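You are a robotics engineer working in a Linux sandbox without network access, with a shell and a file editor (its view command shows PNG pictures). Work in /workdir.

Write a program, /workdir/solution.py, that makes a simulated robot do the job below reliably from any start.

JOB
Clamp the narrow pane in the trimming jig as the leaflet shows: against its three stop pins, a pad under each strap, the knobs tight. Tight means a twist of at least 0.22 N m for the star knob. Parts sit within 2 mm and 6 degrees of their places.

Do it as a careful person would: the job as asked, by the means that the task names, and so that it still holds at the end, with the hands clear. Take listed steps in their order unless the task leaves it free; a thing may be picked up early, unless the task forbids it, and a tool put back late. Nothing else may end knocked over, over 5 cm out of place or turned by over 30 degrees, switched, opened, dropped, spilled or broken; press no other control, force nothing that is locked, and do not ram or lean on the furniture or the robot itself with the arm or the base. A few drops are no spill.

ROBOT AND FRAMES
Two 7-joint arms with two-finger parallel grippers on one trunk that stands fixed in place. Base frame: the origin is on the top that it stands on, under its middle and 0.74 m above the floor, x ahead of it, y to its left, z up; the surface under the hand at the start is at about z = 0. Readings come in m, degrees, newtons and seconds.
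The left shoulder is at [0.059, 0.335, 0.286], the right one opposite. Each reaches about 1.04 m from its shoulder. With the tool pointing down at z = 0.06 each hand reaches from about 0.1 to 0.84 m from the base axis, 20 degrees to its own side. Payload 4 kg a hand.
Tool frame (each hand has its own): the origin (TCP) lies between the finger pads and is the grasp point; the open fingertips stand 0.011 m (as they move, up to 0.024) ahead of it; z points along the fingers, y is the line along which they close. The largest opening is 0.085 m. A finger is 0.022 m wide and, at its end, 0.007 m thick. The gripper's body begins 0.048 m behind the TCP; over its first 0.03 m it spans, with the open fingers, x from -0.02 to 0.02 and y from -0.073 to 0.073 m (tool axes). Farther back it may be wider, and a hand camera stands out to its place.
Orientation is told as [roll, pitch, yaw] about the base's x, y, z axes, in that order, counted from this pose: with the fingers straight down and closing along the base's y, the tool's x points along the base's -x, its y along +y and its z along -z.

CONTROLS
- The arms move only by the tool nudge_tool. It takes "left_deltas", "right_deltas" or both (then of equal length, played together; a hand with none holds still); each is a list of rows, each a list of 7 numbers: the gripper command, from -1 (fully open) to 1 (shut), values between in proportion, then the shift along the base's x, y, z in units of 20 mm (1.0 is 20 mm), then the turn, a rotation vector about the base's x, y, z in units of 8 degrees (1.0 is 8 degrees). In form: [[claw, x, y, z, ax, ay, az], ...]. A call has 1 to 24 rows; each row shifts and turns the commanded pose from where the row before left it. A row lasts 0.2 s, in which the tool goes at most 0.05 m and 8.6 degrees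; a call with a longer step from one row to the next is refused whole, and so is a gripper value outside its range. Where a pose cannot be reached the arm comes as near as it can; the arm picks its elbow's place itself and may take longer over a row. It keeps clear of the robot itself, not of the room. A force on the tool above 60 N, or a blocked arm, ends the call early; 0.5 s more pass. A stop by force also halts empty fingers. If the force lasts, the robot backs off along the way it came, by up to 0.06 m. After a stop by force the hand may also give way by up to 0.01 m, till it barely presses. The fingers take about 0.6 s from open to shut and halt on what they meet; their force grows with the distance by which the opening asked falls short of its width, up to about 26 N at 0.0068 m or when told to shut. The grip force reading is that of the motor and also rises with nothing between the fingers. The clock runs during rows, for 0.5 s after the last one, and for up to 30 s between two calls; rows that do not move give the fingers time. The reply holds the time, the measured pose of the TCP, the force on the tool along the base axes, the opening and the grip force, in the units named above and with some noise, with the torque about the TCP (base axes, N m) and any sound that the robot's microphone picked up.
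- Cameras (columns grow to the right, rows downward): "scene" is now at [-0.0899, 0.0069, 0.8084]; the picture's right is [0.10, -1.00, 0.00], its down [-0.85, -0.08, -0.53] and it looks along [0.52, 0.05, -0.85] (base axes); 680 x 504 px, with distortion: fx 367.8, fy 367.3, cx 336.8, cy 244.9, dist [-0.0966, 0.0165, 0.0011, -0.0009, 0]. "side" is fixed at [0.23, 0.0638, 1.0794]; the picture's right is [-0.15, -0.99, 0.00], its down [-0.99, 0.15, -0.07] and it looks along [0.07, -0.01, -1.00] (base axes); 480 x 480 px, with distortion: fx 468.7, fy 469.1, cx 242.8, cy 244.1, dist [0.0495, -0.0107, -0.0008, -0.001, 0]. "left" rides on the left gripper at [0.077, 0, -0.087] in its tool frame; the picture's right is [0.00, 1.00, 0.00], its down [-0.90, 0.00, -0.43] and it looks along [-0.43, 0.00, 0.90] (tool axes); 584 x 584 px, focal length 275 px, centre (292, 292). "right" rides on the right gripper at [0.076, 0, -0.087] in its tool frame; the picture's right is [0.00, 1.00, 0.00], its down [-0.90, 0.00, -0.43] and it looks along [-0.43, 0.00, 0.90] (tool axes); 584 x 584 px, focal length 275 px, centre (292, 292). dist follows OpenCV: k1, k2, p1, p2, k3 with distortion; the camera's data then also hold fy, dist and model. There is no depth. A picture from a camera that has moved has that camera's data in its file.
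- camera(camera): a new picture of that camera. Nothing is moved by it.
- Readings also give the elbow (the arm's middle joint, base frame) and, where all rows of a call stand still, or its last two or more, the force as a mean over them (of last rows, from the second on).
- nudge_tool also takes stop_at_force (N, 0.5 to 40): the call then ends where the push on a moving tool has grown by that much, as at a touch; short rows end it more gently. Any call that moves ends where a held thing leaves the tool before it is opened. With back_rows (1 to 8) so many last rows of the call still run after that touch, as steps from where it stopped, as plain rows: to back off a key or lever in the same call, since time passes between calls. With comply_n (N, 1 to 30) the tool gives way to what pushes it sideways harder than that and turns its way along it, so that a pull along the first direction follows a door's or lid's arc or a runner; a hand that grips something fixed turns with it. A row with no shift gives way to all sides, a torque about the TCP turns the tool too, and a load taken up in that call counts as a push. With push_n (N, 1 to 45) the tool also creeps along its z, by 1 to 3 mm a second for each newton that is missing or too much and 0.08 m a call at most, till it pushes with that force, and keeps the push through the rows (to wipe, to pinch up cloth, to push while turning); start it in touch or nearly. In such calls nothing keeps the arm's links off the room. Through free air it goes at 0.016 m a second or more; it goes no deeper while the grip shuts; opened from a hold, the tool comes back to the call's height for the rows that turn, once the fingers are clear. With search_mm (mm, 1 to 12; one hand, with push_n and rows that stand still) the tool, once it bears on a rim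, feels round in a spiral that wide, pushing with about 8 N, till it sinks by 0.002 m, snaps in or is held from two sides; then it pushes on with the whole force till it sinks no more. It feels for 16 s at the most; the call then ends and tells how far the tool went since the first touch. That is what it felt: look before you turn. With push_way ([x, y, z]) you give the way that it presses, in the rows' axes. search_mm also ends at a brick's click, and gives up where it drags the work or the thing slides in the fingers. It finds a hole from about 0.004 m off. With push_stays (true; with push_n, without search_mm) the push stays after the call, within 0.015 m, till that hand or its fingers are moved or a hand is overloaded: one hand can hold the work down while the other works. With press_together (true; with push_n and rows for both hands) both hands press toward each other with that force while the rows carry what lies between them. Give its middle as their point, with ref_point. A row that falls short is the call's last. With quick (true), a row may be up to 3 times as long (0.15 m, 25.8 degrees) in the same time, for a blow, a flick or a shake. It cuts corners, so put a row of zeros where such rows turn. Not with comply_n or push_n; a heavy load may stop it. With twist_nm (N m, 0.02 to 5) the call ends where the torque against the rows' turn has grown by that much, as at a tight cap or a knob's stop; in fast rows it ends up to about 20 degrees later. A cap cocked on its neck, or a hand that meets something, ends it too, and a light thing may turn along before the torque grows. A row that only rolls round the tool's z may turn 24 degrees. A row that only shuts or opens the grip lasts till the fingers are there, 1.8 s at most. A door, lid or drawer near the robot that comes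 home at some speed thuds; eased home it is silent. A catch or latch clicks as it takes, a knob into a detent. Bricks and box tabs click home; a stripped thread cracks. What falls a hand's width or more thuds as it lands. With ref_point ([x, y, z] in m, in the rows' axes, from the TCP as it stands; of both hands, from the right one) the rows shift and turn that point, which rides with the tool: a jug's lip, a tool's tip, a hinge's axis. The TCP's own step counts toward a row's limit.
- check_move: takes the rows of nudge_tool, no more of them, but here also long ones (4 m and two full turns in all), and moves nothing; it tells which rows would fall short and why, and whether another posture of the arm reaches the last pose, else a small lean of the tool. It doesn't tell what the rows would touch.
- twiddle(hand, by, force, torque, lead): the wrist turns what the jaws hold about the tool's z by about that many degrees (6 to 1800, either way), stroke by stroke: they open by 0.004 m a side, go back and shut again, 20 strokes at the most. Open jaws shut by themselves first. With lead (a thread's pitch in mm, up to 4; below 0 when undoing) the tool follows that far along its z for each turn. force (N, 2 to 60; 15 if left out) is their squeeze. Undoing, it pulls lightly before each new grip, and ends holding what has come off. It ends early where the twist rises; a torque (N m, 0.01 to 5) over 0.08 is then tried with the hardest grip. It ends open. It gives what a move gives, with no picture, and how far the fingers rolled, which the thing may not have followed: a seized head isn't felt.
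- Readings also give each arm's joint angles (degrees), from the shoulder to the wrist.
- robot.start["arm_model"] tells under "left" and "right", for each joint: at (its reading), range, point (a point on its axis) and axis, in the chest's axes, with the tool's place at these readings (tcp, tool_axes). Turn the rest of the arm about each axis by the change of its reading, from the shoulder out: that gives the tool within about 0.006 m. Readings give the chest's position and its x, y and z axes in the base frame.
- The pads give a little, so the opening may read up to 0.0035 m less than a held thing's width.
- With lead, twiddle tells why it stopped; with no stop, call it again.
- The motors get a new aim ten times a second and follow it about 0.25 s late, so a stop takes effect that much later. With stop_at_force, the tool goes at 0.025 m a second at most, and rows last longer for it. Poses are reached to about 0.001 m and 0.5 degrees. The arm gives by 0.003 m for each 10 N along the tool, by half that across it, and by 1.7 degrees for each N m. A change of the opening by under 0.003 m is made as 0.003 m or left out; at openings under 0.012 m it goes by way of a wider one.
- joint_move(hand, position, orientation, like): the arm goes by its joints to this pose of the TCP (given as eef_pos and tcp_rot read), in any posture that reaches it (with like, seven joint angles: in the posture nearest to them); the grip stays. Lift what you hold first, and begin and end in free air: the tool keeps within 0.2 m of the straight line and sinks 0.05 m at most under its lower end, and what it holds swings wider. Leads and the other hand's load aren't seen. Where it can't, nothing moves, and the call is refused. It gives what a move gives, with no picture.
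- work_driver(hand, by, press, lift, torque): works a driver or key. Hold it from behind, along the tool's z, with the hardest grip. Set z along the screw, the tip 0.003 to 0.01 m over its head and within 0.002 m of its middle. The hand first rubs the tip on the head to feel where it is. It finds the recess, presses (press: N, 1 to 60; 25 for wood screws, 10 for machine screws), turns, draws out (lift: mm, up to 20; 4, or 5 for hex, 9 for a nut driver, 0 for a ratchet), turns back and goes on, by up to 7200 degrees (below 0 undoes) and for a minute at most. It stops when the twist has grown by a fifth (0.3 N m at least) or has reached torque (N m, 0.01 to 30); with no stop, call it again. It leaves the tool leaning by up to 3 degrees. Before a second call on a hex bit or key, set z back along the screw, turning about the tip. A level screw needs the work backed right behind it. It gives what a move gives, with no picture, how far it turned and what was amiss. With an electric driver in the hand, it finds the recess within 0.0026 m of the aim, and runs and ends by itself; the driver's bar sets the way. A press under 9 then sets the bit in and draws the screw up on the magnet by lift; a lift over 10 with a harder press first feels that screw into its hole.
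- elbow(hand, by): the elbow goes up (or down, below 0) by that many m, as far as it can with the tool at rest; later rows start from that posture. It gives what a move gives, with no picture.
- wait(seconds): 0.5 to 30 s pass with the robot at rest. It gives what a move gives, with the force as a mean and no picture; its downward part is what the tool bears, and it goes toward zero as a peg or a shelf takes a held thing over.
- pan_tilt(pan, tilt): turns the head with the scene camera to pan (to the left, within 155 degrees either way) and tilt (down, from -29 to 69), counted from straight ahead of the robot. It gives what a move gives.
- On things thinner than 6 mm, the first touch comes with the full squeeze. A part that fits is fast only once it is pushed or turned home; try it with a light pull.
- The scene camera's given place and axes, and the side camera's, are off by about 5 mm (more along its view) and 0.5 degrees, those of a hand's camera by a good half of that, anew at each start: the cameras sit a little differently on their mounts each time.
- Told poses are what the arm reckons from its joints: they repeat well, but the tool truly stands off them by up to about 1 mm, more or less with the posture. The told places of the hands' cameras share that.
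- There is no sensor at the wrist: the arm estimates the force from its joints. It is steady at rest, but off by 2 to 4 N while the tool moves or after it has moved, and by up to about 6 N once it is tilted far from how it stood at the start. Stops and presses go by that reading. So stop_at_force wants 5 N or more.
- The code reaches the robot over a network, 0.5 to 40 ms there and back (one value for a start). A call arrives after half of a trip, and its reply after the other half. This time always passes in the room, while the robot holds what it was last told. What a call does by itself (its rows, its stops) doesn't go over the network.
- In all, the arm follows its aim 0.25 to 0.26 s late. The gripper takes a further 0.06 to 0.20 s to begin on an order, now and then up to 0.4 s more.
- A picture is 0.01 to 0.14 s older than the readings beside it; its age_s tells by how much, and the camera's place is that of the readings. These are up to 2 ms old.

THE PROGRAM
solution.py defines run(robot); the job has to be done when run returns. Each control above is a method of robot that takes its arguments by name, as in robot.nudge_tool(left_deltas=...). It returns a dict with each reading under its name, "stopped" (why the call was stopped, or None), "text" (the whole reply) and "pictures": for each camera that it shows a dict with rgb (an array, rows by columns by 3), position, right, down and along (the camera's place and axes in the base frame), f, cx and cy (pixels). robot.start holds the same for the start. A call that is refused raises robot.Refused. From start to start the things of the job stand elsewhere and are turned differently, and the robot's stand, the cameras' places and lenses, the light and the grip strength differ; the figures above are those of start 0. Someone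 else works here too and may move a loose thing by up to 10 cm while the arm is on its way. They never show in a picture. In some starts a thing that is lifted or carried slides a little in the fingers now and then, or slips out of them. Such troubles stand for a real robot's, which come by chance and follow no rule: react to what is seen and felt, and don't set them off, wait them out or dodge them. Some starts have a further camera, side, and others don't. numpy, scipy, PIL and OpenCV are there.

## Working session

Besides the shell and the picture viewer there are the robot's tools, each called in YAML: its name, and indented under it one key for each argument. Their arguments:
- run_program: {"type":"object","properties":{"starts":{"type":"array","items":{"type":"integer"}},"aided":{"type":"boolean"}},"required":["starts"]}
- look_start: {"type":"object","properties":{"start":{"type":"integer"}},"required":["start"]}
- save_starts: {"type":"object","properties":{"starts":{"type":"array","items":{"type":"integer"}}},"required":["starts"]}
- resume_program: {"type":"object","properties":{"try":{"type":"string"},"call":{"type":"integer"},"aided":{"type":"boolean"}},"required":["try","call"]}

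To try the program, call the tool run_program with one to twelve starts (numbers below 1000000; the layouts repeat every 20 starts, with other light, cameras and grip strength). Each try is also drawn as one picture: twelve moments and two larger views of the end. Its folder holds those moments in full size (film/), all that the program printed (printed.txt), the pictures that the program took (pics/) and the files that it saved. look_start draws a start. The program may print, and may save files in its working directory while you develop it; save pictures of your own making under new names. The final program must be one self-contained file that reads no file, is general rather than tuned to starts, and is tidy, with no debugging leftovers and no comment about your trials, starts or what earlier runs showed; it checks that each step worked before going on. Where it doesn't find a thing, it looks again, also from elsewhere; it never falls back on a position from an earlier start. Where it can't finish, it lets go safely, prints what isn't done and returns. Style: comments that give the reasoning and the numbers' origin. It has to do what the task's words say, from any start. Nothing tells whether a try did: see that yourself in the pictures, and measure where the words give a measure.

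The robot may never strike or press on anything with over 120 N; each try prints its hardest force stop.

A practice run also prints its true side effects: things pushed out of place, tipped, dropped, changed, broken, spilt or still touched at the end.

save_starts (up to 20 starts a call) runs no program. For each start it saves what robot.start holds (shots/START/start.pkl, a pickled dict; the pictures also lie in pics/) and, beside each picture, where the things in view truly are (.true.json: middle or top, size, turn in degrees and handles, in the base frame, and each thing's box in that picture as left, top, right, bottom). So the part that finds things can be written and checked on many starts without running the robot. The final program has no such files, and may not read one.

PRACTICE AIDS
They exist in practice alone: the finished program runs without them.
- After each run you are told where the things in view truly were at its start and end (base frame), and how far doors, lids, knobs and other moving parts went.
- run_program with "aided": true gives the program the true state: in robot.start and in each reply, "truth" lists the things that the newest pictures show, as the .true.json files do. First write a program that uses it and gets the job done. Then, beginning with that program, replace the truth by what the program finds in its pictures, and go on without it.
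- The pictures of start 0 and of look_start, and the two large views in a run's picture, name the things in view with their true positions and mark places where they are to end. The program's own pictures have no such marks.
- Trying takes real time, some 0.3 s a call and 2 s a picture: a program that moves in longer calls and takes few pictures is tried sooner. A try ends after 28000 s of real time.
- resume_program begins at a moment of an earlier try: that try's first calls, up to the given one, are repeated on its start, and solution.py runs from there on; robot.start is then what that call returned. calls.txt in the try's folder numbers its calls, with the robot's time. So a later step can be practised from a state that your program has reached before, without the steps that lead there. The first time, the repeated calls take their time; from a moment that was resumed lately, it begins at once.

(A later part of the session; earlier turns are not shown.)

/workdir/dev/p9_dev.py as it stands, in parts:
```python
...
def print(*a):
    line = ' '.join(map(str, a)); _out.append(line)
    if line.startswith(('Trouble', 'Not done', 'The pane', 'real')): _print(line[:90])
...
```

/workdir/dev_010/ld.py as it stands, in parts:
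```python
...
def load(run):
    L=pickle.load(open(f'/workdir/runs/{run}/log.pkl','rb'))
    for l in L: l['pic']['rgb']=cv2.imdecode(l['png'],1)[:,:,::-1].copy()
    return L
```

run_program:
  starts: [36,24,21,28,25,27,20,22,23,26,37,33]

```text
start 36: the program ran to its end; ended at 1204 s after 455 calls; force stops 0; side effects: none; picture: runs/013_start36/film.png
truly, at the start (base frame, m): stop pin middle [0.334, 0.252, 0.017], turned -57.0 degrees; stop pin middle [0.491, 0.27, 0.017], turned -134.0 degrees; stop pin middle [0.502, 0.052, 0.017], turned 141.0 degrees; narrow framed pane middle [0.2, 0.174, 0.005], turned -77.0 degrees; plywood pad middle [0.233, -0.115, 0.006], turned 7.0 degrees; short clamp strap middle [0.387, -0.192, 0.006], turned -95.0 degrees; plywood pad middle [0.069, -0.107, 0.006], turned 38.0 degrees; short clamp strap middle [0.375, -0.142, 0.006], turned -93.0 degrees; star knob middle [0.335, -0.247, 0.011], turned -63.0 degrees; star knob middle [0.401, -0.412, 0.011], turned -113.0 degrees; pin block middle [0.405, 0.27, 0.01], turned -90.0 degrees; leaflet middle [0.667, 0.039, 0.133], turned -83.0 degrees; tape measure middle [0.725, -0.48, 0.033], turned -115.0 degrees
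truly, at the end (base frame, m): stop pin middle [0.355, 0.085, 0.023], turned -58.0 degrees; stop pin middle [0.318, 0.05, 0.023], turned -155.0 degrees; stop pin middle [0.318, -0.05, 0.023], turned 113.0 degrees; narrow framed pane middle [0.355, 0.001, 0.025], turned -90.0 degrees; plywood pad middle [0.356, -0.045, 0.034], turned 90.0 degrees; short clamp strap middle [0.393, 0.045, 0.046], turned -90.0 degrees; plywood pad middle [0.355, 0.045, 0.034], turned 90.0 degrees; short clamp strap middle [0.393, -0.045, 0.046], turned -90.0 degrees; star knob middle [0.399, -0.045, 0.063], turned -93.0 degrees; star knob middle [0.399, 0.045, 0.063], turned -94.0 degrees
The pane is clamped.
real 1203 cpu 117

start 24: the program ran to its end; ended at 1175 s after 447 calls; force stops 0; side effects: none; picture: runs/013_start24/film.png
truly, at the start (base frame, m): stop pin middle [0.489, 0.353, 0.017], turned 87.0 degrees; stop pin middle [0.48, 0.219, 0.017], turned 86.0 degrees; stop pin middle [0.42, 0.162, 0.009], turned -175.0 degrees; narrow framed pane middle [0.276, 0.31, 0.005], turned -84.0 degrees; plywood pad middle [0.217, -0.059, 0.006], turned -28.0 degrees; short clamp strap middle [0.339, -0.195, 0.006], turned -67.0 degrees; plywood pad middle [0.31, -0.285, 0.006], turned 109.0 degrees; short clamp strap middle [0.473, -0.201, 0.006], turned -83.0 degrees; star knob middle [0.216, -0.216, 0.011], turned 149.0 degrees; star knob middle [0.381, -0.281, 0.011], turned 31.0 degrees; pin block middle [0.405, 0.27, 0.01], turned -90.0 degrees; leaflet middle [0.678, 0.079, 0.133], turned -85.0 degrees
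truly, at the end (base frame, m): stop pin middle [0.318, -0.05, 0.023], turned 26.0 degrees; stop pin middle [0.355, 0.085, 0.023], turned 56.0 degrees; stop pin middle [0.318, 0.05, 0.023], turned -19.0 degrees; narrow framed pane middle [0.355, 0.001, 0.025], turned -90.0 degrees; plywood pad middle [0.356, 0.045, 0.034], turned 90.0 degrees; short clamp strap middle [0.393, -0.046, 0.046], turned -90.0 degrees; plywood pad middle [0.355, -0.046, 0.034], turned 90.0 degrees; short clamp strap middle [0.392, 0.045, 0.046], turned -90.0 degrees; star knob middle [0.399, -0.045, 0.063], turned 148.0 degrees; star knob middle [0.399, 0.045, 0.063], turned 2.0 degrees
Trouble: the stop pin slipped out of the left hand.
The pane is clamped.
real 1168 cpu 92

start 21: the program ran to its end; ended at 1227 s after 511 calls; force stops 0; side effects: none; picture: runs/013_start21/film.png
truly, at the start (base frame, m): stop pin middle [0.285, 0.277, 0.017], turned -149.0 degrees; stop pin middle [0.423, 0.266, 0.017], turned -134.0 degrees; stop pin middle [0.466, 0.204, 0.017], turned -169.0 degrees; narrow framed pane middle [0.099, 0.165, 0.005], turned 33.0 degrees; plywood pad middle [0.141, 0.051, 0.006], turned 128.0 degrees; short clamp strap middle [0.388, -0.186, 0.006], turned -61.0 degrees; plywood pad middle [0.132, -0.185, 0.006], turned 59.0 degrees; short clamp strap middle [0.269, -0.158, 0.006], turned 54.0 degrees; star knob middle [0.17, -0.313, 0.011], turned -134.0 degrees; star knob middle [0.306, -0.369, 0.011], turned -79.0 degrees; pin block middle [0.355, 0.32, 0.01], turned -90.0 degrees; leaflet middle [0.568, -0.04, 0.133], turned -95.0 degrees
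truly, at the end (base frame, m): stop pin middle [0.305, 0.135, 0.023], turned -151.0 degrees; stop pin middle [0.268, 0.1, 0.023], turned -103.0 degrees; stop pin middle [0.268, 0.0, 0.023], turned -138.0 degrees; narrow framed pane middle [0.304, 0.051, 0.025], turned 90.0 degrees; plywood pad middle [0.306, 0.004, 0.034], turned 90.0 degrees; short clamp strap middle [0.343, 0.095, 0.046], turned -90.0 degrees; plywood pad middle [0.305, 0.094, 0.034], turned 90.0 degrees; short clamp strap middle [0.342, 0.005, 0.046], turned -90.0 degrees; star knob middle [0.349, 0.095, 0.063], turned -149.0 degrees; star knob middle [0.349, 0.005, 0.063], turned -122.0 degrees
Trouble: the strap slipped out of the left hand.
Trouble: the star knob slipped out of the left hand.
The pane is clamped.
real 1196 cpu 111

start 28: the program ran to its end; ended at 1451 s after 585 calls; force stops 0; side effects: none; picture: runs/013_start28/film.png
truly, at the start (base frame, m): stop pin middle [0.268, 0.037, 0.017], turned -120.0 degrees; stop pin middle [0.259, 0.118, 0.017], turned -124.0 degrees; stop pin middle [0.442, 0.073, 0.017], turned 52.0 degrees; narrow framed pane middle [0.152, 0.072, 0.005], turned -47.0 degrees; plywood pad middle [0.138, -0.29, 0.006], turned -177.0 degrees; short clamp strap middle [0.373, -0.403, 0.006], turned 1.0 degrees; plywood pad middle [0.16, -0.422, 0.006], turned -23.0 degrees; short clamp strap middle [0.47, -0.527, 0.006], turned 179.0 degrees; star knob middle [0.261, -0.633, 0.011], turned 106.0 degrees; star knob middle [0.358, -0.558, 0.011], turned 171.0 degrees; leaflet middle [0.6, -0.221, 0.133], turned -93.0 degrees; pin block middle [0.355, 0.07, 0.01], turned -90.0 degrees; tape measure middle [0.675, -0.68,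 0.033], turned -115.0 degrees
truly, at the end (base frame, m): stop pin middle [0.269, -0.15, 0.023], turned -120.0 degrees; stop pin middle [0.305, -0.115, 0.023], turned -152.0 degrees; stop pin middle [0.269, -0.25, 0.023], turned 71.0 degrees; narrow framed pane middle [0.305, -0.199, 0.025], turned -90.0 degrees; plywood pad middle [0.305, -0.155, 0.034], turned -90.0 degrees; short clamp strap middle [0.342, -0.245, 0.046], turned -90.0 degrees; plywood pad middle [0.305, -0.245, 0.034], turned 90.0 degrees; short clamp strap middle [0.342, -0.155, 0.046], turned -90.0 degrees; star knob middle [0.349, -0.245, 0.063], turned -84.0 degrees; star knob middle [0.349, -0.155, 0.063], turned -156.0 degrees
Trouble: the stop pin slipped out of the left hand.
Trouble: the strap isn't where it seemed to be.
Trouble: the star knob slipped out of the right hand.
The pane is clamped.
real 1391 cpu 152

start 25: the program ran to its end; ended at 1031 s after 447 calls; force stops 0; side effects: none; picture: runs/013_start25/film.png
truly, at the start (base frame, m): stop pin middle [0.492, 0.18, 0.017], turned -166.0 degrees; stop pin middle [0.493, 0.125, 0.017], turned -27.0 degrees; stop pin middle [0.479, -0.041, 0.017], turned -53.0 degrees; narrow framed pane middle [0.26, 0.076, 0.005], turned 70.0 degrees; plywood pad middle [0.218, -0.347, 0.006], turned 155.0 degrees; short clamp strap middle [0.509, -0.349, 0.006], turned 80.0 degrees; plywood pad middle [0.364, -0.476, 0.006], turned -162.0 degrees; short clamp strap middle [0.443, -0.42, 0.006], turned -80.0 degrees; star knob middle [0.199, -0.577, 0.011], turned -34.0 degrees; star knob middle [0.42, -0.552, 0.011], turned 4.0 degrees; leaflet middle [0.659, -0.066, 0.133], turned -79.0 degrees; pin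 block middle [0.405, 0.12, 0.01], turned -90.0 degrees; tape measure middle [0.725, -0.63, 0.033], turned -115.0 degrees
truly, at the end (base frame, m): stop pin middle [0.355, -0.066, 0.023], turned 165.0 degrees; stop pin middle [0.318, -0.1, 0.023], turned -59.0 degrees; stop pin middle [0.318, -0.2, 0.023], turned -83.0 degrees; narrow framed pane middle [0.354, -0.149, 0.025], turned 90.0 degrees; plywood pad middle [0.355, -0.105, 0.034], turned 90.0 degrees; short clamp strap middle [0.392, -0.196, 0.046], turned -90.0 degrees; plywood pad middle [0.355, -0.195, 0.034], turned -90.0 degrees; short clamp strap middle [0.392, -0.106, 0.046], turned -90.0 degrees; star knob middle [0.399, -0.195, 0.063], turned -10.0 degrees; star knob middle [0.399, -0.105, 0.063], turned 22.0 degrees
The pane is clamped.
real 1058 cpu 95

start 27: the program ran to its end; ended at 8648 s after 2320 calls; force stops 0; side effects: none; picture: runs/013_start27/film.png
truly, at the start (base frame, m): stop pin middle [0.344, 0.385, 0.017], turned 165.0 degrees; stop pin middle [0.361, 0.298, 0.017], turned -101.0 degrees; stop pin middle [0.489, 0.114, 0.023], turned -92.0 degrees; narrow framed pane middle [0.174, 0.254, 0.005], turned -69.0 degrees; plywood pad middle [0.144, -0.029, 0.006], turned 171.0 degrees; short clamp strap middle [0.397, -0.205, 0.006], turned -45.0 degrees; plywood pad middle [0.288, -0.234, 0.006], turned -7.0 degrees; short clamp strap middle [0.418, -0.323, 0.006], turned 61.0 degrees; star knob middle [0.186, -0.392, 0.011], turned -139.0 degrees; star knob middle [0.459, -0.44, 0.011], turned 1.0 degrees; pin block middle [0.491, 0.164, 0.01], turned -92.0 degrees; leaflet middle [0.636, 0.017, 0.133], turned -92.0 degrees
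truly, at the end (base frame, m): stop pin middle [0.355, 0.084, 0.023], turned 136.0 degrees; stop pin middle [0.318, 0.05, 0.023], turned 48.0 degrees; stop pin middle [0.318, -0.05, 0.023], turned -121.0 degrees; narrow framed pane middle [0.356, 0.0, 0.025], turned -91.0 degrees; plywood pad middle [0.357, -0.044, 0.034], turned -90.0 degrees; short clamp strap middle [0.393, 0.044, 0.046], turned -88.0 degrees; plywood pad middle [0.356, 0.043, 0.034], turned -90.0 degrees; short clamp strap middle [0.392, -0.045, 0.046], turned -90.0 degrees; star knob middle [0.399, -0.045, 0.063], turned 145.0 degrees; star knob middle [0.399, 0.045, 0.063], turned -20.0 degrees
Trouble: the stop pin isn't where it seemed to be.
Trouble: the left star knob doesn't come tight.
Trouble: the left star knob doesn't come tight.
Trouble: the left star knob doesn't come tight.
Trouble: the left star knob doesn't come tight.
Trouble: the left star knob doesn't come tight.
Trouble: the left star knob doesn't come tight.
Trouble: the left star knob doesn't come tight.
Trouble: the left star knob doesn't come tight.
Trouble: the left star knob doesn't come tight.
Trouble: the left star knob doesn't come tight.
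Trouble: the left star knob doesn't come tight.
Trouble: the left star knob doesn't come tight.
Trouble: the left star knob doesn't come tight.
Trouble: the left star knob doesn't come tight.
Trouble: the left star knob doesn't come tight.
Trouble: the left star knob doesn't come tight.
Trouble: the left star knob doesn't come tight.
Trouble: the left star knob doesn't come tight.
Not done: pane, right pad.
real 6707 cpu 195

start 20: the program ran to its end; ended at 1124 s after 434 calls; force stops 0; side effects: none; picture: runs/013_start20/film.png
truly, at the start (base frame, m): stop pin middle [0.623, 0.271, 0.017], turned -155.0 degrees; stop pin middle [0.467, 0.415, 0.017], turned 75.0 degrees; stop pin middle [0.341, 0.265, 0.017], turned 166.0 degrees; narrow framed pane middle [0.208, 0.266, 0.005], turned -80.0 degrees; plywood pad middle [0.214, 0.067, 0.006], turned 170.0 degrees; short clamp strap middle [0.424, -0.089, 0.006], turned -36.0 degrees; plywood pad middle [0.265, -0.182, 0.006], turned 146.0 degrees; short clamp strap middle [0.305, -0.061, 0.006], turned -93.0 degrees; star knob middle [0.25, -0.292, 0.011], turned 73.0 degrees; star knob middle [0.345, -0.218, 0.011], turned -38.0 degrees; leaflet middle [0.602, -0.022, 0.133], turned -91.0 degrees; pin block middle [0.405, 0.37, 0.01], turned -90.0 degrees
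truly, at the end (base frame, m): stop pin middle [0.318, 0.05, 0.023], turned 146.0 degrees; stop pin middle [0.355, 0.184, 0.023], turned 15.0 degrees; stop pin middle [0.319, 0.15, 0.023], turned 164.0 degrees; narrow framed pane middle [0.355, 0.1, 0.025], turned -90.0 degrees; plywood pad middle [0.356, 0.055, 0.034], turned 90.0 degrees; short clamp strap middle [0.392, 0.145, 0.046], turned -90.0 degrees; plywood pad middle [0.355, 0.145, 0.034], turned 90.0 degrees; short clamp strap middle [0.392, 0.054, 0.046], turned -90.0 degrees; star knob middle [0.399, 0.055, 0.063], turned 55.0 degrees; star knob middle [0.399, 0.145, 0.063], turned -33.0 degrees
Trouble: the strap slipped out of the left hand.
The pane is clamped.
real 1135 cpu 88

start 22: the program ran to its end; ended at 1018 s after 445 calls; force stops 0; side effects: none; picture: runs/013_start22/film.png
truly, at the start (base frame, m): stop pin middle [0.328, 0.415, 0.017], turned -137.0 degrees; stop pin middle [0.512, 0.236, 0.017], turned 70.0 degrees; stop pin middle [0.425, 0.184, 0.017], turned -83.0 degrees; narrow framed pane middle [0.186, 0.257, 0.005], turned 64.0 degrees; plywood pad middle [0.179, -0.129, 0.006], turned -104.0 degrees; short clamp strap middle [0.37, -0.218, 0.006], turned 96.0 degrees; plywood pad middle [0.21, -0.229, 0.006], turned -9.0 degrees; short clamp strap middle [0.26, -0.299, 0.006], turned -65.0 degrees; star knob middle [0.3, -0.457, 0.011], turned 108.0 degrees; star knob middle [0.443, -0.353, 0.011], turned -54.0 degrees; pin block middle [0.405, 0.27, 0.01], turned -90.0 degrees; leaflet middle [0.609, -0.068, 0.133], turned -97.0 degrees
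truly, at the end (base frame, m): stop pin middle [0.318, 0.05, 0.023], turned 163.0 degrees; stop pin middle [0.355, 0.084, 0.023], turned 42.0 degrees; stop pin middle [0.319, -0.05, 0.023], turned -113.0 degrees; narrow framed pane middle [0.355, -0.001, 0.025], turned 90.0 degrees; plywood pad middle [0.356, 0.044, 0.034], turned -90.0 degrees; short clamp strap middle [0.393, -0.045, 0.046], turned -90.0 degrees; plywood pad middle [0.356, -0.046, 0.034], turned 90.0 degrees; short clamp strap middle [0.392, 0.046, 0.046], turned -90.0 degrees; star knob middle [0.399, 0.045, 0.063], turned 151.0 degrees; star knob middle [0.399, -0.045, 0.063], turned -32.0 degrees
Trouble: the star knob slipped out of the right hand.
The pane is clamped.
real 1024 cpu 86

start 23: the program ran to its end; ended at 1166 s after 499 calls; force stops 0; side effects: none; picture: runs/013_start23/film.png
truly, at the start (base frame, m): stop pin middle [0.333, 0.309, 0.017], turned 121.0 degrees; stop pin middle [0.581, 0.191, 0.017], turned 97.0 degrees; stop pin middle [0.508, 0.125, 0.017], turned -28.0 degrees; narrow framed pane middle [0.267, 0.246, 0.005], turned -88.0 degrees; plywood pad middle [0.203, -0.042, 0.006], turned 37.0 degrees; short clamp strap middle [0.436, -0.19, 0.006], turned 101.0 degrees; plywood pad middle [0.209, -0.186, 0.006], turned -93.0 degrees; short clamp strap middle [0.321, -0.273, 0.006], turned -40.0 degrees; star knob middle [0.179, -0.321, 0.011], turned 1.0 degrees; star knob middle [0.452, -0.336, 0.011], turned -145.0 degrees; leaflet middle [0.678, -0.124, 0.133], turned -81.0 degrees; pin block middle [0.405, 0.27, 0.01], turned -90.0 degrees; tape measure middle [0.725, -0.48, 0.033], turned -115.0 degrees
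truly, at the end (base frame, m): stop pin middle [0.318, 0.05, 0.023], turned 118.0 degrees; stop pin middle [0.318, -0.05, 0.023], turned 154.0 degrees; stop pin middle [0.355, 0.084, 0.023], turned -62.0 degrees; narrow framed pane middle [0.355, 0.0, 0.025], turned -90.0 degrees; plywood pad middle [0.355, -0.045, 0.034], turned 90.0 degrees; short clamp strap middle [0.392, -0.045, 0.046], turned -90.0 degrees; plywood pad middle [0.356, 0.045, 0.034], turned -90.0 degrees; short clamp strap middle [0.393, 0.044, 0.046], turned -90.0 degrees; star knob middle [0.399, -0.045, 0.063], turned 1.0 degrees; star knob middle [0.399, 0.045, 0.063], turned -120.0 degrees
Trouble: the stop pin slipped out of the left hand.
Trouble: the stop pin slipped out of the left hand.
Trouble: the stop pin slipped out of the left hand.
The pane is clamped.
real 1161 cpu 117

start 26: the program ran to its end; ended at 1073 s after 404 calls; force stops 0; side effects: none; picture: runs/013_start26/film.png
truly, at the start (base frame, m): stop pin middle [0.574, 0.444, 0.017], turned 127.0 degrees; stop pin middle [0.493, 0.337, 0.017], turned -22.0 degrees; stop pin middle [0.548, 0.271, 0.017], turned 0.0 degrees; narrow framed pane middle [0.273, 0.361, 0.005], turned 117.0 degrees; plywood pad middle [0.195, -0.03, 0.006], turned 28.0 degrees; short clamp strap middle [0.415, -0.067, 0.006], turned -56.0 degrees; plywood pad middle [0.287, -0.072, 0.006], turned -84.0 degrees; short clamp strap middle [0.335, -0.185, 0.006], turned -69.0 degrees; star knob middle [0.112, -0.238, 0.011], turned 45.0 degrees; star knob middle [0.256, -0.268, 0.011], turned 79.0 degrees; leaflet middle [0.628, 0.008, 0.133], turned -100.0 degrees; pin block middle [0.405, 0.37, 0.01], turned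 -90.0 degrees
truly, at the end (base frame, m): stop pin middle [0.319, 0.15, 0.023], turned 69.0 degrees; stop pin middle [0.355, 0.184, 0.023], turned -52.0 degrees; stop pin middle [0.319, 0.05, 0.023], turned -57.0 degrees; narrow framed pane middle [0.355, 0.099, 0.025], turned 90.0 degrees; plywood pad middle [0.356, 0.054, 0.034], turned 90.0 degrees; short clamp strap middle [0.392, 0.144, 0.046], turned -89.0 degrees; plywood pad middle [0.355, 0.144, 0.034], turned -90.0 degrees; short clamp strap middle [0.393, 0.055, 0.046], turned -90.0 degrees; star knob middle [0.399, 0.145, 0.063], turned 25.0 degrees; star knob middle [0.399, 0.055, 0.063], turned 56.0 degrees
The pane is clamped.
real 1109 cpu 82

start 37: the program ran to its end; ended at 1139 s after 467 calls; force stops 0; side effects: none; picture: runs/013_start37/film.png
truly, at the start (base frame, m): stop pin middle [0.512, 0.227, 0.017], turned 61.0 degrees; stop pin middle [0.317, 0.109, 0.017], turned -150.0 degrees; stop pin middle [0.507, 0.044, 0.017], turned -150.0 degrees; narrow framed pane middle [0.159, 0.02, 0.005], turned -75.0 degrees; plywood pad middle [0.186, -0.192, 0.006], turned -96.0 degrees; short clamp strap middle [0.397, -0.289, 0.006], turned -149.0 degrees; plywood pad middle [0.26, -0.358, 0.006], turned 157.0 degrees; short clamp strap middle [0.476, -0.294, 0.006], turned 16.0 degrees; star knob middle [0.189, -0.322, 0.011], turned -101.0 degrees; star knob middle [0.268, -0.457, 0.011], turned 120.0 degrees; leaflet middle [0.657, -0.097, 0.133], turned -85.0 degrees; pin block middle [0.405, 0.17, 0.01], turned -90.0 degrees
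truly, at the end (base frame, m): stop pin middle [0.318, -0.15, 0.023], turned 3.0 degrees; stop pin middle [0.318, -0.05, 0.023], turned 23.0 degrees; stop pin middle [0.355, -0.016, 0.023], turned -179.0 degrees; narrow framed pane middle [0.354, -0.1, 0.025], turned 90.0 degrees; plywood pad middle [0.355, -0.145, 0.034], turned -90.0 degrees; short clamp strap middle [0.393, -0.145, 0.046], turned -90.0 degrees; plywood pad middle [0.355, -0.055, 0.034], turned 90.0 degrees; short clamp strap middle [0.392, -0.055, 0.046], turned -90.0 degrees; star knob middle [0.399, -0.145, 0.063], turned -130.0 degrees; star knob middle [0.399, -0.055, 0.063], turned 144.0 degrees
Trouble: the stop pin slipped out of the left hand.
The pane is clamped.
real 1150 cpu 103

start 33: the program ran to its end; ended at 6886 s after 1864 calls; force stops 0; side effects: none; picture: runs/013_start33/film.png
truly, at the start (base frame, m): stop pin middle [0.284, 0.024, 0.017], turned -118.0 degrees; stop pin middle [0.459, 0.111, 0.017], turned -40.0 degrees; stop pin middle [0.45, -0.045, 0.017], turned 51.0 degrees; narrow framed pane middle [0.165, -0.007, 0.005], turned 148.0 degrees; plywood pad middle [0.186, -0.375, 0.006], turned 66.0 degrees; short clamp strap middle [0.433, -0.324, 0.006], turned -45.0 degrees; plywood pad middle [0.327, -0.491, 0.006], turned -3.0 degrees; short clamp strap middle [0.35, -0.412, 0.006], turned 175.0 degrees; star knob middle [0.171, -0.528, 0.011], turned -121.0 degrees; star knob middle [0.465, -0.55, 0.011], turned -167.0 degrees; leaflet middle [0.634, -0.139, 0.133], turned -82.0 degrees; pin block middle [0.355, 0.07, 0.01], turned -90.0 degrees
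truly, at the end (base frame, m): stop pin middle [0.268, -0.25, 0.023], turned -118.0 degrees; stop pin middle [0.305, -0.116, 0.023], turned -66.0 degrees; stop pin middle [0.268, -0.15, 0.023], turned 20.0 degrees; narrow framed pane middle [0.306, -0.2, 0.025], turned 90.0 degrees; plywood pad middle [0.306, -0.245, 0.034], turned 89.0 degrees; short clamp strap middle [0.342, -0.156, 0.046], turned -89.0 degrees; plywood pad middle [0.305, -0.156, 0.034], turned 90.0 degrees; short clamp strap middle [0.342, -0.246, 0.046], turned -90.0 degrees; star knob middle [0.349, -0.155, 0.063], turned -138.0 degrees; star knob middle [0.349, -0.245, 0.063], turned -159.0 degrees
Trouble: the left star knob doesn't come tight.
Trouble: the left star knob doesn't come tight.
Trouble: the left star knob doesn't come tight.
Trouble: the left star knob doesn't come tight.
Trouble: the left star knob doesn't come tight.
Trouble: the left star knob doesn't come tight.
Trouble: the left star knob doesn't come tight.
Trouble: the left star knob doesn't come tight.
Trouble: the left star knob doesn't come tight.
Trouble: the left star knob doesn't come tight.
Trouble: the left star knob doesn't come tight.
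Trouble: the left star knob doesn't come tight.
Trouble: the left star knob doesn't come tight.
Trouble: the left star knob doesn't come tight.
The pane is clamped.
real 5387 cpu 142
```

```bash
cd /workdir; for s in 27 33; do echo "### $s"; grep -n "twiddle\|gauge" runs/013_start$s/dev.txt | head -34 | cut -c1-330; done
```

```text
### 27
387:      gauge [-0.01  0.  ] 39.57 0.88
388:      twiddle {'stopped': None, 't': 608.6, 'fingers rolled': 864.0, 'strokes': 6} [ 51.9  40.4   7.4  91.4  -7.   49.  -50.9] [ 0.2  0.1 -3.8]
392:      gauge [-0.02 -0.01] 36.46 0.87
393:      twiddle {'stopped': None, 't': 682.4, 'fingers rolled': 864.0, 'strokes': 6} [ 52.1  40.8   7.6  91.4  -7.1  48.8 -51.6] [ 0.2 -0.1 -4. ]
397:      gauge [-0.02 -0.01] 33.55 0.88
399:      twiddle {'stopped': 'it turns too hard, or the strokes slip, at about 0.35 N m', 't': 726.7, 'fingers rolled': 430.0, 'strokes': 4} [  72.3   45.4   41.3   93.3  -35.3   54.7 -144.3] [-0.5  0.1 -0.6]
404:      gauge [-0.02 -0.01] 32.01 0.9
405:      twiddle {'stopped': None, 't': 756.5, 'fingers rolled': 288.0, 'strokes': 2} [  74.3   47.1   45.    92.8  -38.3   56.4 -169.6] [ 0.4  1.2 -1. ]
410:      gauge [-0.02 -0.01] 31.93 0.88
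411:      twiddle {'stopped': None, 't': 789.2, 'fingers rolled': 288.0, 'strokes': 2} [  73.7   46.9   43.8   92.5  -37.2   56.1 -171. ] [ 1.1  1.8 -0.8]
416:      gauge [-0.02 -0.  ] 31.84 0.87
417:      twiddle {'stopped': None, 't': 820.2, 'fingers rolled': 288.0, 'strokes': 2} [  73.9   46.7   44.3   93.1  -37.7   56.  -170. ] [-0.1  0.4 -0.8]
422:      gauge [-0.02 -0.01] 31.8 0.88
423:      twiddle {'stopped': None, 't': 854.3, 'fingers rolled': 288.0, 'strokes': 2} [  73.4   46.2   43.2   93.4  -36.8   55.5 -170.5] [-1.1 -1.  -0.2]
428:      gauge [-0.02 -0.01] 32.08 0.89
429:      twiddle {'stopped': None, 't': 884.8, 'fingers rolled': 288.0, 'strokes': 2} [  74.3   46.8   45.    93.4  -38.5   56.2 -169.3] [-1.  -0.5 -1.1]
434:      gauge [-0.03 -0.01] 31.81 0.87
435:      twiddle {'stopped': None, 't': 918.8, 'fingers rolled': 288.0, 'strokes': 2} [  73.1   46.8   43.4   92.4  -37.1   56.2 -170.6] [ 1.9  1.9 -0.6]
440:      gauge [-0.02 -0.01] 31.83 0.87
441:      twiddle {'stopped': None, 't': 949.1, 'fingers rolled': 288.0, 'strokes': 2} [  74.5   46.9   45.3   93.7  -38.7   56.3 -169.2] [-2.3 -1.9 -0.8]
446:      gauge [-0.03 -0.01] 31.98 0.87
447:      twiddle {'stopped': None, 't': 980.9, 'fingers rolled': 288.0, 'strokes': 2} [  74.2   47.    44.8   92.8  -37.9   56.5 -170.3] [-0.3  0.3 -1. ]
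452:      gauge [-0.02 -0.01] 31.86 0.87
453:      twiddle {'stopped': None, 't': 1021.7, 'fingers rolled': 288.0, 'strokes': 3} [  71.2   45.2   39.    93.   -33.3   54.  -148.5] [-0.7 -0.4 -1.1]
472:      gauge [-0.02 -0.01] 31.91 0.88
473:      twiddle {'stopped': None, 't': 1056.2, 'fingers rolled': 288.0, 'strokes': 2} [  74.3   46.8   44.8   93.4  -38.3   56.1 -169.8] [-1.3 -0.5 -0.9]
478:      gauge [-0.03 -0.01] 31.88 0.87
479:      twiddle {'stopped': None, 't': 1087.1, 'fingers rolled': 288.0, 'strokes': 2} [  74.3   46.6   44.9   93.8  -38.4   56.  -169.3] [-2.1 -1.6 -0.3]
484:      gauge [-0.02 -0.01] 31.84 0.88
485:      twiddle {'stopped': None, 't': 1119.0, 'fingers rolled': 288.0, 'strokes': 2} [  74.3   46.9   44.9   93.4  -38.4   56.1 -169.5] [-1.1 -0.8 -1.2]
490:      gauge [-0.02 -0.01] 31.96 0.87
491:      twiddle {'stopped': None, 't': 1157.6, 'fingers rolled': 288.0, 'strokes': 3} [  73.9   46.9   44.4   93.1  -38.    56.  -169.3] [-0.1  0.4 -1.6]
496:      gauge [-0.03 -0.01] 31.75 0.87
497:      twiddle {'stopped': None, 't': 1189.7, 'fingers rolled': 288.0, 'strokes': 2} [  74.4   46.6   44.9   93.9  -38.2   55.7 -169.5] [-2.1 -1.6 -0.6]
### 33
382:      gauge [0.02 0.03] 39.81 0.87
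383:      twiddle {'stopped': None, 't': 571.6, 'fingers rolled': 864.0, 'strokes': 6} [ 38.5  24.6   9.  124.9  -6.1  30.8 -43.7] [ 0.5  0.5 -2.8]
387:      gauge [0.03 0.03] 36.84 0.9
388:      twiddle {'stopped': None, 't': 648.1, 'fingers rolled': 864.0, 'strokes': 6} [ 38.8  24.7   9.4 125.2  -6.6  30.2 -42.8] [-0.7  0.8 -1.3]
392:      gauge [0.02 0.02] 33.68 0.9
394:      twiddle {'stopped': 'it turns too hard, or the strokes slip, at about 0.37 N m', 't': 696.7, 'fingers rolled': 449.0, 'strokes': 4} [  65.9   31.6   48.2  125.9  -39.    38.7 -144.7] [ 0.6  1.1 -1.7]
399:      gauge [0.01 0.02] 32.16 0.91
400:      twiddle {'stopped': None, 't': 727.6, 'fingers rolled': 288.0, 'strokes': 2} [  66.3   31.4   48.3  126.   -38.8   38.5 -152.4] [-0.4  0.6  0.5]
405:      gauge [0.02 0.02] 32.25 0.89
406:      twiddle {'stopped': None, 't': 758.8, 'fingers rolled': 288.0, 'strokes': 2} [  66.5   31.6   48.6  126.1  -39.1   38.6 -152.1] [-0.6  0.9 -0.2]
411:      gauge [0.02 0.02] 32.21 0.88
412:      twiddle {'stopped': None, 't': 789.4, 'fingers rolled': 288.0, 'strokes': 2} [  66.3   31.7   48.2  125.9  -38.9   38.4 -152.5] [ 0.6  1.4 -0.7]
417:      gauge [0.01 0.02] 32.06 0.89
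418:      twiddle {'stopped': None, 't': 829.3, 'fingers rolled': 288.0, 'strokes': 3} [  58.4   28.4   36.8  125.8  -29.8   34.8 -122.1] [-0.6 -1.4  0.1]
423:      gauge [0.01 0.02] 32.18 0.89
424:      twiddle {'stopped': None, 't': 857.9, 'fingers rolled': 288.0, 'strokes': 2} [  66.2   31.6   48.4  125.7  -38.8   38.9 -152.3] [0.4 1.1 0.4]
429:      gauge [0.01 0.02] 32.23 0.9
430:      twiddle {'stopped': None, 't': 888.0, 'fingers rolled': 288.0, 'strokes': 2} [  66.2   31.9   48.7  125.4  -39.2   39.1 -151.8] [2.6 1.8 0.6]
435:      gauge [0.   0.01] 32.11 0.92
436:      twiddle {'stopped': None, 't': 930.5, 'fingers rolled': 288.0, 'strokes': 3} [  60.7   29.3   40.4  125.8  -33.    35.8 -131.9] [-0.6 -0.7 -0.5]
441:      gauge [0.02 0.02] 32.17 0.91
442:      twiddle {'stopped': None, 't': 959.8, 'fingers rolled': 288.0, 'strokes': 2} [  66.4   31.7   48.8  125.8  -39.    38.9 -152.2] [0.7 0.8 0.3]
447:      gauge [0.01 0.02] 32.12 0.9
448:      twiddle {'stopped': None, 't': 989.8, 'fingers rolled': 288.0, 'strokes': 2} [  66.3   31.6   48.2  125.8  -38.7   38.5 -152.4] [0.5 1.6 0.3]
467:      gauge [0.02 0.02] 32.12 0.89
468:      twiddle {'stopped': None, 't': 1027.5, 'fingers rolled': 288.0, 'strokes': 2} [  65.9   31.8   48.2  125.7  -38.9   38.8 -152. ] [ 1.1  0.9 -0.3]
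473:      gauge [0.01 0.02] 32.01 0.9
474:      twiddle {'stopped': None, 't': 1057.3, 'fingers rolled': 288.0, 'strokes': 2} [  66.3   31.7   48.6  126.2  -39.3   38.5 -151.4] [-0.7  0.2 -0.5]
479:      gauge [0.01 0.02] 32.05 0.91
480:      twiddle {'stopped': None, 't': 1087.3, 'fingers rolled': 288.0, 'strokes': 2} [  66.2   31.8   48.1  125.3  -38.4   39.  -152.8] [1.4 2.5 0.4]
485:      gauge [0.01 0.02] 32.11 0.9
486:      twiddle {'stopped': None, 't': 1117.8, 'fingers rolled': 288.0, 'strokes': 2} [  66.5   31.5   48.4  126.1  -38.9   38.3 -152.4] [ 0.2  1.1 -0. ]
491:      gauge [0.01 0.02] 32.1 0.9
492:      twiddle {'stopped': None, 't': 1152.1, 'fingers rolled': 288.0, 'strokes': 2} [  66.3   31.2   48.4  126.5  -39.1   38.2 -151.7] [-2.3  0.2  0.5]
```

```bash
cd /workdir && for s in 36 24 21 28 25 20 22 23 26 37; do echo "### $s"; grep  "twiddle" runs/013_start$s/dev.txt | sed -e "s/.*'stopped': //" | cut -c1-150 | grep -v "^None" ; done; grep -A12 "twiddle" runs/013_start27/trail.txt | sed -n 1,14p | cut -c1-900
```

```text
### 36
'it turns too hard, or the strokes slip, at about 0.36 N m', 't': 766.2, 'fingers rolled': 429.0, 'strokes': 4} [  72.3   45.7   41.3   92.7  -35.1   
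'it turns too hard, or the strokes slip, at about 0.37 N m', 't': 848.9, 'fingers rolled': 699.0, 'strokes': 6} [ 58.   40.7  17.   92.6 -15.6  48.8 -
'it turns too hard, or the strokes slip, at about 0.37 N m', 't': 1125.0, 'fingers rolled': 447.0, 'strokes': 5} [ 30.2  44.7 -29.6  91.   26.4  51.5 
'it turns too hard, or the strokes slip, at about 0.32 N m', 't': 1173.2, 'fingers rolled': 267.0, 'strokes': 4} [ 26.4  46.2 -36.3  91.2  32.3  53.3 
### 24
'the twist at the wrist rose to the torque asked for', 't': 755.9, 'fingers rolled': 457.0, 'strokes': 5} [ 17.3  39.9 -34.7 103.9  30.8  46.   26.1] 
'it turns too hard, or the strokes slip, at about 0.35 N m', 't': 801.5, 'fingers rolled': 277.0, 'strokes': 4} [ 14.4  41.2 -39.5 104.1  35.1  47.4  
'it turns too hard, or the strokes slip, at about 0.33 N m', 't': 1052.3, 'fingers rolled': 447.0, 'strokes': 5} [ 30.1  44.6 -29.7  90.9  26.6  51.8 
'it turns too hard, or the strokes slip, at about 0.29 N m', 't': 1097.7, 'fingers rolled': 292.0, 'strokes': 4} [ 23.4  48.  -41.9  91.2  37.2  55.  
'it turns too hard, or the strokes slip, at about 0.36 N m', 't': 1144.7, 'fingers rolled': 267.0, 'strokes': 4} [ 27.8  45.8 -34.2  90.9  30.9  53.2 
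### 21
'the twist at the wrist rose to the torque asked for', 't': 907.1, 'fingers rolled': 460.0, 'strokes': 5} [  9.2  35.9 -42.3 117.1  37.1  41.1  25.9] 
'the twist at the wrist rose to the torque asked for', 't': 929.0, 'fingers rolled': 1.0, 'strokes': 2} [ 17.3  32.1 -29.6 117.5  25.7  36.8 -72.1] [0
'the twist at the wrist rose to the torque asked for', 't': 1178.7, 'fingers rolled': 462.0, 'strokes': 5} [ 24.5  39.6 -35.9 105.7  32.   45.1  22.6]
'the twist at the wrist rose to the torque asked for', 't': 1200.2, 'fingers rolled': 1.0, 'strokes': 2} [ 32.7  36.3 -22.9 105.9  20.2  41.9 -68.5] [
### 28
'the twist at the wrist rose to the torque asked for', 't': 969.5, 'fingers rolled': 562.0, 'strokes': 9} [ 19.3  26.7 -15.9 124.   14.5  31.1  33.2] 
'the twist at the wrist rose to the torque asked for', 't': 1018.5, 'fingers rolled': 312.0, 'strokes': 5} [ 37.6  25.3   8.5 124.9  -7.1  30.1 -39.1]
'the twist at the wrist rose to the torque asked for', 't': 1399.8, 'fingers rolled': 468.0, 'strokes': 5} [ 57.4  58.5 -15.1  54.2  13.8  69.2  -5.3]
'the twist at the wrist rose to the torque asked for', 't': 1419.8, 'fingers rolled': 1.0, 'strokes': 2} [ 56.6  58.3 -16.6  55.3  15.1  68.2 -66.5] [
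### 25
'the twist at the wrist rose to the torque asked for', 't': 652.6, 'fingers rolled': 451.0, 'strokes': 4} [  56.5   33.9   33.2  113.1  -28.4   40.8 -
'the twist at the wrist rose to the torque asked for', 't': 681.1, 'fingers rolled': 19.0, 'strokes': 2} [ 19.   33.2 -20.  111.4  17.5  38.4  52.2] [
'the twist at the wrist rose to the torque asked for', 't': 985.3, 'fingers rolled': 451.0, 'strokes': 5} [  46.7   30.3   34.3  120.8  -28.4   36.8 -
'the twist at the wrist rose to the torque asked for', 't': 1012.3, 'fingers rolled': 1.0, 'strokes': 2} [  2.7  30.2 -24.8 119.5  21.1  34.   57.5] [
### 20
'it turns too hard, or the strokes slip, at about 0.38 N m', 't': 742.3, 'fingers rolled': 456.0, 'strokes': 5} [  2.2  35.6 -37.7 114.7  33.3  40.8  
'the twist at the wrist rose to the torque asked for', 't': 799.8, 'fingers rolled': 48.0, 'strokes': 2} [ 13.9  31.4 -20.5 115.1  18.4  36.4 -75.5] [
'it turns too hard, or the strokes slip, at about 0.39 N m', 't': 1046.7, 'fingers rolled': 457.0, 'strokes': 5} [ 15.2  39.7 -36.4 105.   32.4  46.2 
'the twist at the wrist rose to the torque asked for', 't': 1091.7, 'fingers rolled': 302.0, 'strokes': 4} [  9.3  43.9 -47.3 104.7  41.9  50.6  42.1]
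### 22
'the twist at the wrist rose to the torque asked for', 't': 692.2, 'fingers rolled': 432.0, 'strokes': 4} [  68.2   43.7   33.4   92.7  -28.3   52.4 -
'the twist at the wrist rose to the torque asked for', 't': 720.5, 'fingers rolled': 2.0, 'strokes': 2} [ 35.1  42.7 -20.6  91.3  18.2  49.3  62.7] [-
'the twist at the wrist rose to the torque asked for', 't': 970.6, 'fingers rolled': 442.0, 'strokes': 4} [  63.    37.8   34.5  105.7  -28.9   45.7 -
'the twist at the wrist rose to the torque asked for', 't': 998.6, 'fingers rolled': 17.0, 'strokes': 2} [ 27.9  36.  -17.5 104.7  15.4  41.4  54. ] [
### 23
'the twist at the wrist rose to the torque asked for', 't': 831.2, 'fingers rolled': 432.0, 'strokes': 4} [  68.1   43.6   33.4   93.   -28.6   52.  -
'the twist at the wrist rose to the torque asked for', 't': 858.3, 'fingers rolled': 1.0, 'strokes': 2} [ 35.1  42.8 -20.6  91.3  18.1  49.3  62.4] [-
'the twist at the wrist rose to the torque asked for', 't': 1117.9, 'fingers rolled': 453.0, 'strokes': 5} [ 28.5  45.2 -32.3  90.8  28.4  52.5  27. ]
'the twist at the wrist rose to the torque asked for', 't': 1140.0, 'fingers rolled': 1.0, 'strokes': 2} [ 35.1  42.7 -21.   91.4  18.8  49.3 -63. ] [
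### 26
'it turns too hard, or the strokes slip, at about 0.32 N m', 't': 699.7, 'fingers rolled': 637.0, 'strokes': 8} [  1.7  35.7 -38.7 114.9  34.5  41.1  
'it turns too hard, or the strokes slip, at about 0.35 N m', 't': 745.9, 'fingers rolled': 328.0, 'strokes': 4} [ -8.5  42.9 -55.5 114.3  47.6  49.1  
'the twist at the wrist rose to the torque asked for', 't': 994.2, 'fingers rolled': 456.0, 'strokes': 5} [ 15.1  39.9 -36.4 104.9  32.1  46.   25.4] 
'the twist at the wrist rose to the torque asked for', 't': 1040.5, 'fingers rolled': 302.0, 'strokes': 4} [  7.4  44.5 -49.5 105.1  43.2  51.   48.3]
### 37
'the twist at the wrist rose to the torque asked for', 't': 801.9, 'fingers rolled': 442.0, 'strokes': 4} [  61.8   37.2   34.1  106.7  -28.4   45.3 -
'the twist at the wrist rose to the torque asked for', 't': 833.7, 'fingers rolled': 8.0, 'strokes': 2} [ 25.1  36.2 -20.6 105.4  18.3  41.9  59.2] [-
'the twist at the wrist rose to the torque asked for', 't': 1087.8, 'fingers rolled': 443.0, 'strokes': 5} [ 40.2  52.7 -28.4  72.4  25.1  61.1  29.6]
'the twist at the wrist rose to the torque asked for', 't': 1110.8, 'fingers rolled': 17.0, 'strokes': 2} [ 43.9  51.2 -21.3  72.8  19.7  59.4 -54.5] 
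## 319 twiddle {'hand': 'right', 'by': 864, 'lead': 1.25, 'torque': 0.4}
t: 608.6
left_eef_pos: [0.2895, 0.6621, 0.3356]
left_tcp_rot: [-0.1, 0.0, -90.1]
left_wrist_force: [0.4, -2.3, 1.3]
left_mean force: [0.35, -2.28, 1.24]
left_torque: [0.5, 0.01, -0.3]
left_opening: 0.0851
left_grip_force: 0.1
left_joint angles: [-84.7, 16.8, -39.7, 85.5, 10.8, 81.6, -45.3]
left_elbow: [0.0638, 0.448, 0.69]
right_eef_pos: [0.3996, 0.0449, 0.0874]
right_tcp_rot: [0.1, -0.6, 170.8]
--
```

```bash
cd /workdir && python3 - <<'E'
import glob,pickle,re,numpy as np
for d in sorted(glob.glob('runs/01[0-3]_*')):
    try: L=pickle.load(open(d+'/log.pkl','rb')); txt=open(d+'/dev.txt').read()
    except Exception as e: continue
    g={s:[l['read'][s+'_grip_force'] for l in L['log'] if l['read'][s+'_grip_force']>10] for s in ('left','right')}
    tw=[(m[1] if m[1] else 'T') for m in re.finditer(r"twiddle \{'stopped': '(?:it turns too hard[^']*?([\d.]+) N m|the twist at)",txt)]
    print(d[5:],{s:(round(np.median(v),1) if v else None) for s,v in g.items()},tw[:10])
E
grep -A40 "twiddle" runs/013_start33/trail.txt | grep -v "^left_\|joint\|elbow" | sed -n 1,75p | cut -c1-250 | grep -v "^right_eef\|tcp_rot\|^--"
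```

```text
010_start10 {'left': np.float64(38.8), 'right': np.float64(38.8)} ['T', 'T', 'T', 'T']
010_start11 {'left': np.float64(34.7), 'right': np.float64(34.8)} ['T', 'T', 'T', 'T']
010_start12 {'left': np.float64(39.8), 'right': np.float64(39.8)} ['T', 'T', 'T', 'T']
010_start13 {'left': np.float64(22.7), 'right': np.float64(22.9)} ['T', 'T', 'T', '0.35']
010_start14 {'left': np.float64(30.8), 'right': np.float64(31.0)} ['T', 'T', 'T', 'T']
010_start15 {'left': np.float64(27.8), 'right': np.float64(27.8)} ['T', 'T', '0.38', '0.37']
010_start16 {'left': np.float64(42.0), 'right': np.float64(41.7)} []
010_start17 {'left': np.float64(32.9), 'right': np.float64(33.0)} ['T', 'T', 'T', 'T']
010_start18 {'left': np.float64(36.7), 'right': np.float64(36.8)} ['T', 'T', 'T', 'T']
010_start19 {'left': np.float64(34.8), 'right': np.float64(34.4)} ['T', 'T', 'T', 'T']
010_start4 {'left': np.float64(38.8), 'right': np.float64(38.7)} ['T', 'T', 'T', 'T']
010_start9 {'left': np.float64(31.8), 'right': np.float64(31.6)} ['T', 'T', 'T', 'T']
011_start1000 {'left': np.float64(32.8), 'right': np.float64(32.6)} []
011_start1001 {'left': np.float64(35.0), 'right': np.float64(34.8)} []
011_start1002 {'left': np.float64(24.7), 'right': np.float64(24.7)} []
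011_start1003 {'left': np.float64(22.8), 'right': np.float64(22.9)} []
011_start1005 {'left': np.float64(24.6), 'right': np.float64(24.7)} []
011_start1006 {'left': np.float64(37.9), 'right': np.float64(37.7)} []
011_start1007 {'left': np.float64(27.0), 'right': np.float64(26.7)} []
011_start1010 {'left': np.float64(39.7), 'right': np.float64(39.7)} []
011_start1012 {'left': np.float64(41.7), 'right': None} []
011_start1015 {'left': None, 'right': None} []
011_start1016 {'left': np.float64(36.0), 'right': np.float64(35.9)} []
011_start1018 {'left': np.float64(36.8), 'right': np.float64(36.5)} []
012_start1000 {'left': np.float64(32.7), 'right': np.float64(32.9)} ['T', 'T', 'T', 'T']
012_start1001 {'left': np.float64(34.8), 'right': np.float64(34.7)} []
012_start1002 {'left': np.float64(24.7), 'right': np.float64(24.7)} ['0.39', 'T', 'T', 'T']
012_start1003 {'left': np.float64(22.8), 'right': np.float64(22.9)} ['T', 'T']
012_start1004 {'left': np.float64(38.8), 'right': np.float64(38.4)} ['T', 'T', 'T', 'T']
012_start1007 {'left': np.float64(26.9), 'right': np.float64(26.9)} ['T', 'T', 'T', 'T']
012_start1008 {'left': np.float64(35.7), 'right': np.float64(35.8)} ['T', 'T']
012_start1012 {'left': np.float64(41.7), 'right': np.float64(41.9)} ['T', 'T', 'T', 'T']
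012_start1013 {'left': np.float64(27.9), 'right': np.float64(27.7)} ['T', 'T', 'T', 'T']
012_start1016 {'left': np.float64(35.8), 'right': np.float64(35.7)} ['T', 'T', 'T', 'T']
012_start1017 {'left': np.float64(38.9), 'right': np.float64(38.9)} ['T', 'T', 'T', 'T']
012_start1019 {'left': np.float64(41.8), 'right': np.float64(41.7)} ['T', 'T', 'T', 'T']
013_start20 {'left': np.float64(21.7), 'right': np.float64(21.8)} ['0.38', 'T', '0.39', 'T']
013_start21 {'left': np.float64(36.8), 'right': np.float64(36.8)} ['T', 'T', 'T', 'T']
013_start22 {'left': np.float64(35.8), 'right': np.float64(35.7)} ['T', 'T', 'T', 'T']
013_start23 {'left': np.float64(34.9), 'right': np.float64(34.5)} ['T', 'T', 'T', 'T']
013_start24 {'left': np.float64(22.8), 'right': np.float64(22.8)} ['T', '0.35', '0.33', '0.29', '0.36']
013_start25 {'left': np.float64(35.7), 'right': np.float64(35.8)} ['T', 'T', 'T', 'T']
013_start26 {'left': np.float64(25.9), 'right': np.float64(25.6)} ['0.32', '0.35', 'T', 'T']
013_start27 {'left': np.float64(19.6), 'right': np.float64(19.8)} ['0.35', 'T', 'T', 'T', '0.29', '0.37', 'T']
013_start28 {'left': np.float64(33.7), 'right': np.float64(33.8)} ['T', 'T', 'T', 'T']
013_start33 {'left': np.float64(23.7), 'right': np.float64(23.7)} ['0.37', 'T', 'T', 'T', '0.38', 'T']
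013_start36 {'left': np.float64(22.8), 'right': np.float64(22.7)} ['0.36', '0.37', '0.37', '0.32']
013_start37 {'left': np.float64(37.8), 'right': np.float64(37.7)} ['T', 'T', 'T', 'T']
## 323 twiddle {'hand': 'right', 'by': 864, 'lead': 1.25, 'torque': 0.4}
t: 571.6
right_wrist_force: [-0.6, -1.6, 1.0]
right_mean force: [-0.52, -1.61, 1.04]
right_torque: [0.39, -0.17, 0.06]
right_opening: 0.0513
right_grip_force: 0.1
chest position: [0.0001, 0.0001, 0.2859]
chest axes: [[1.0, 0.0, 0.0], [0.0, 1.0, 0.0], [0.0, 0.0, 1.0]]
head pan, tilt: [0.1, 62.0]
fingers rolled: 864.0
strokes: 6
## 324 nudge_tool {'right_deltas': [-0.41, 0.0, 0.0, 1.7, 0.0, 0.0, 0.0]}
t: 572.6
right_wrist_force: [-0.7, -1.2, -0.1]
right_torque: [0.31, -0.1, -0.16]
right_opening: 0.0513
right_grip_force: 0.0
## 332 twiddle {'hand': 'right', 'by': 864, 'lead': 1.25, 'torque': 0.4}
t: 648.1
right_wrist_force: [0.3, -2.2, 0.3]
right_mean force: [0.21, -2.27, 0.38]
right_torque: [0.39, 0.13, -0.04]
right_opening: 0.0513
right_grip_force: 0.0
chest position: [0.0001, 0.0001, 0.2859]
chest axes: [[1.0, 0.0, 0.0], [0.0, 1.0, 0.0], [0.0, 0.0, 1.0]]
head pan, tilt: [0.1, 62.0]
fingers rolled: 864.0
strokes: 6
## 333 nudge_tool {'right_deltas': [-0.41, 0.0, 0.0, 1.77, 0.0, 0.0, 0.0]}
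t: 649.0
right_wrist_force: [0.2, -1.5, -0.8]
right_torque: [0.06, 0.03, -0.17]
right_opening: 0.0513
right_grip_force: 0.1
## 341 twiddle {'hand': 'right', 'by': 864, 'lead': 1.25, 'torque': 0.4}
t: 696.7
right_wrist_force: [-0.2, -1.3, 0.0]
right_mean force: [-0.29, -1.19, -0.01]
right_torque: [0.24, 0.02, 0.01]
right_opening: 0.0513
right_grip_force: 0.0
chest position: [0.0001, 0.0001, 0.2859]
chest axes: [[1.0, 0.0, 0.0], [0.0, 1.0, 0.0], [0.0, 0.0, 1.0]]
head pan, tilt: [0.1, 62.0]
fingers rolled: 449.0
strokes: 4
stopped: it turns too hard, or the strokes slip, at about 0.37 N m
## 342 nudge_tool {'right_deltas': [-0.41, 0.0, 0.0, 1.95, 0.0, 0.0, 0.0]}
t: 697.6
right_wrist_force: [1.1, -1.4, -0.2]
right_torque: [0.13, 0.26, -0.16]
right_opening: 0.0513
## 348 twiddle {'hand': 'right', 'by': 288, 'lead': 1.25, 'torque': 0.4}
t: 727.6
right_wrist_force: [0.0, -1.7, 1.1]
right_mean force: [-0.07, -1.67, 1.07]
```

```bash
cd /workdir && grep -n twiddle runs/013_start27/calls.txt | head -5; sed -n 330,338p runs/013_start27/calls.txt; python3 - <<'E'
import pickle
L=pickle.load(open('/workdir/runs/012_start1002/log.pkl','rb'))
for t in L['log'][-1]['read']['truth_of']:
    if 'knob' in t['name'] or 'jig' in t['name']: print(t)
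E
grep -A22 "^## 33[67] " runs/013_start27/trail.txt | grep -v "^left" | cut -c1-200
```

```text
319:319 608.6 s twiddle
325:325 682.4 s twiddle
331:331 726.7 s twiddle
338:338 756.5 s twiddle
346:346 789.2 s twiddle
330 693.4 s nudge_tool
331 726.7 s twiddle
332 727.6 s nudge_tool
333 733.9 s joint_move
334 740.0 s joint_move
335 740.7 s nudge_tool
336 740.8 s camera
337 743.3 s nudge_tool
338 756.5 s twiddle
{'name': 'star knob', 'centre': [0.399, 0.045, 0.063], 'size': [0.034, 0.034, 0.022], 'yaw': 143.0, 'tilt': 0, 'foot_top_z': [0.052, 0.074]}
{'name': 'star knob', 'centre': [0.399, -0.045, 0.063], 'size': [0.034, 0.034, 0.022], 'yaw': -72.0, 'tilt': 0, 'foot_top_z': [0.052, 0.074]}
## 337 nudge_tool {'right_deltas': [-0.93, 0.07, 0.02, -1.95, 0.0, 0.0, 0.0], 'stop_at_force': 10}
t: 743.3
right_eef_pos: [0.3995, 0.0451, 0.0833]
right_tcp_rot: [-0.1, -0.1, -45.4]
right_wrist_force: [1.0, 0.0, 1.7]
right_torque: [-0.03, 0.18, 0.09]
right_opening: 0.0517
right_grip_force: 0.2
right_joint angles: [33.9, 43.3, -22.9, 91.1, 20.5, 50.0, 70.0]
right_elbow: [0.301, -0.1751, 0.5939]
right joints allow a turn about the tool's z of: [310.0, -140.0]
chest position: [0.0001, -0.0001, 0.2857]
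chest axes: [[1.0, 0.0, 0.0], [0.0, 1.0, 0.0], [0.0, 0.0, 1.0]]
head pan, tilt: [0.0, 62.1]
## 338 twiddle {'hand': 'right', 'by': 288, 'lead': 1.25, 'torque': 0.4}
```

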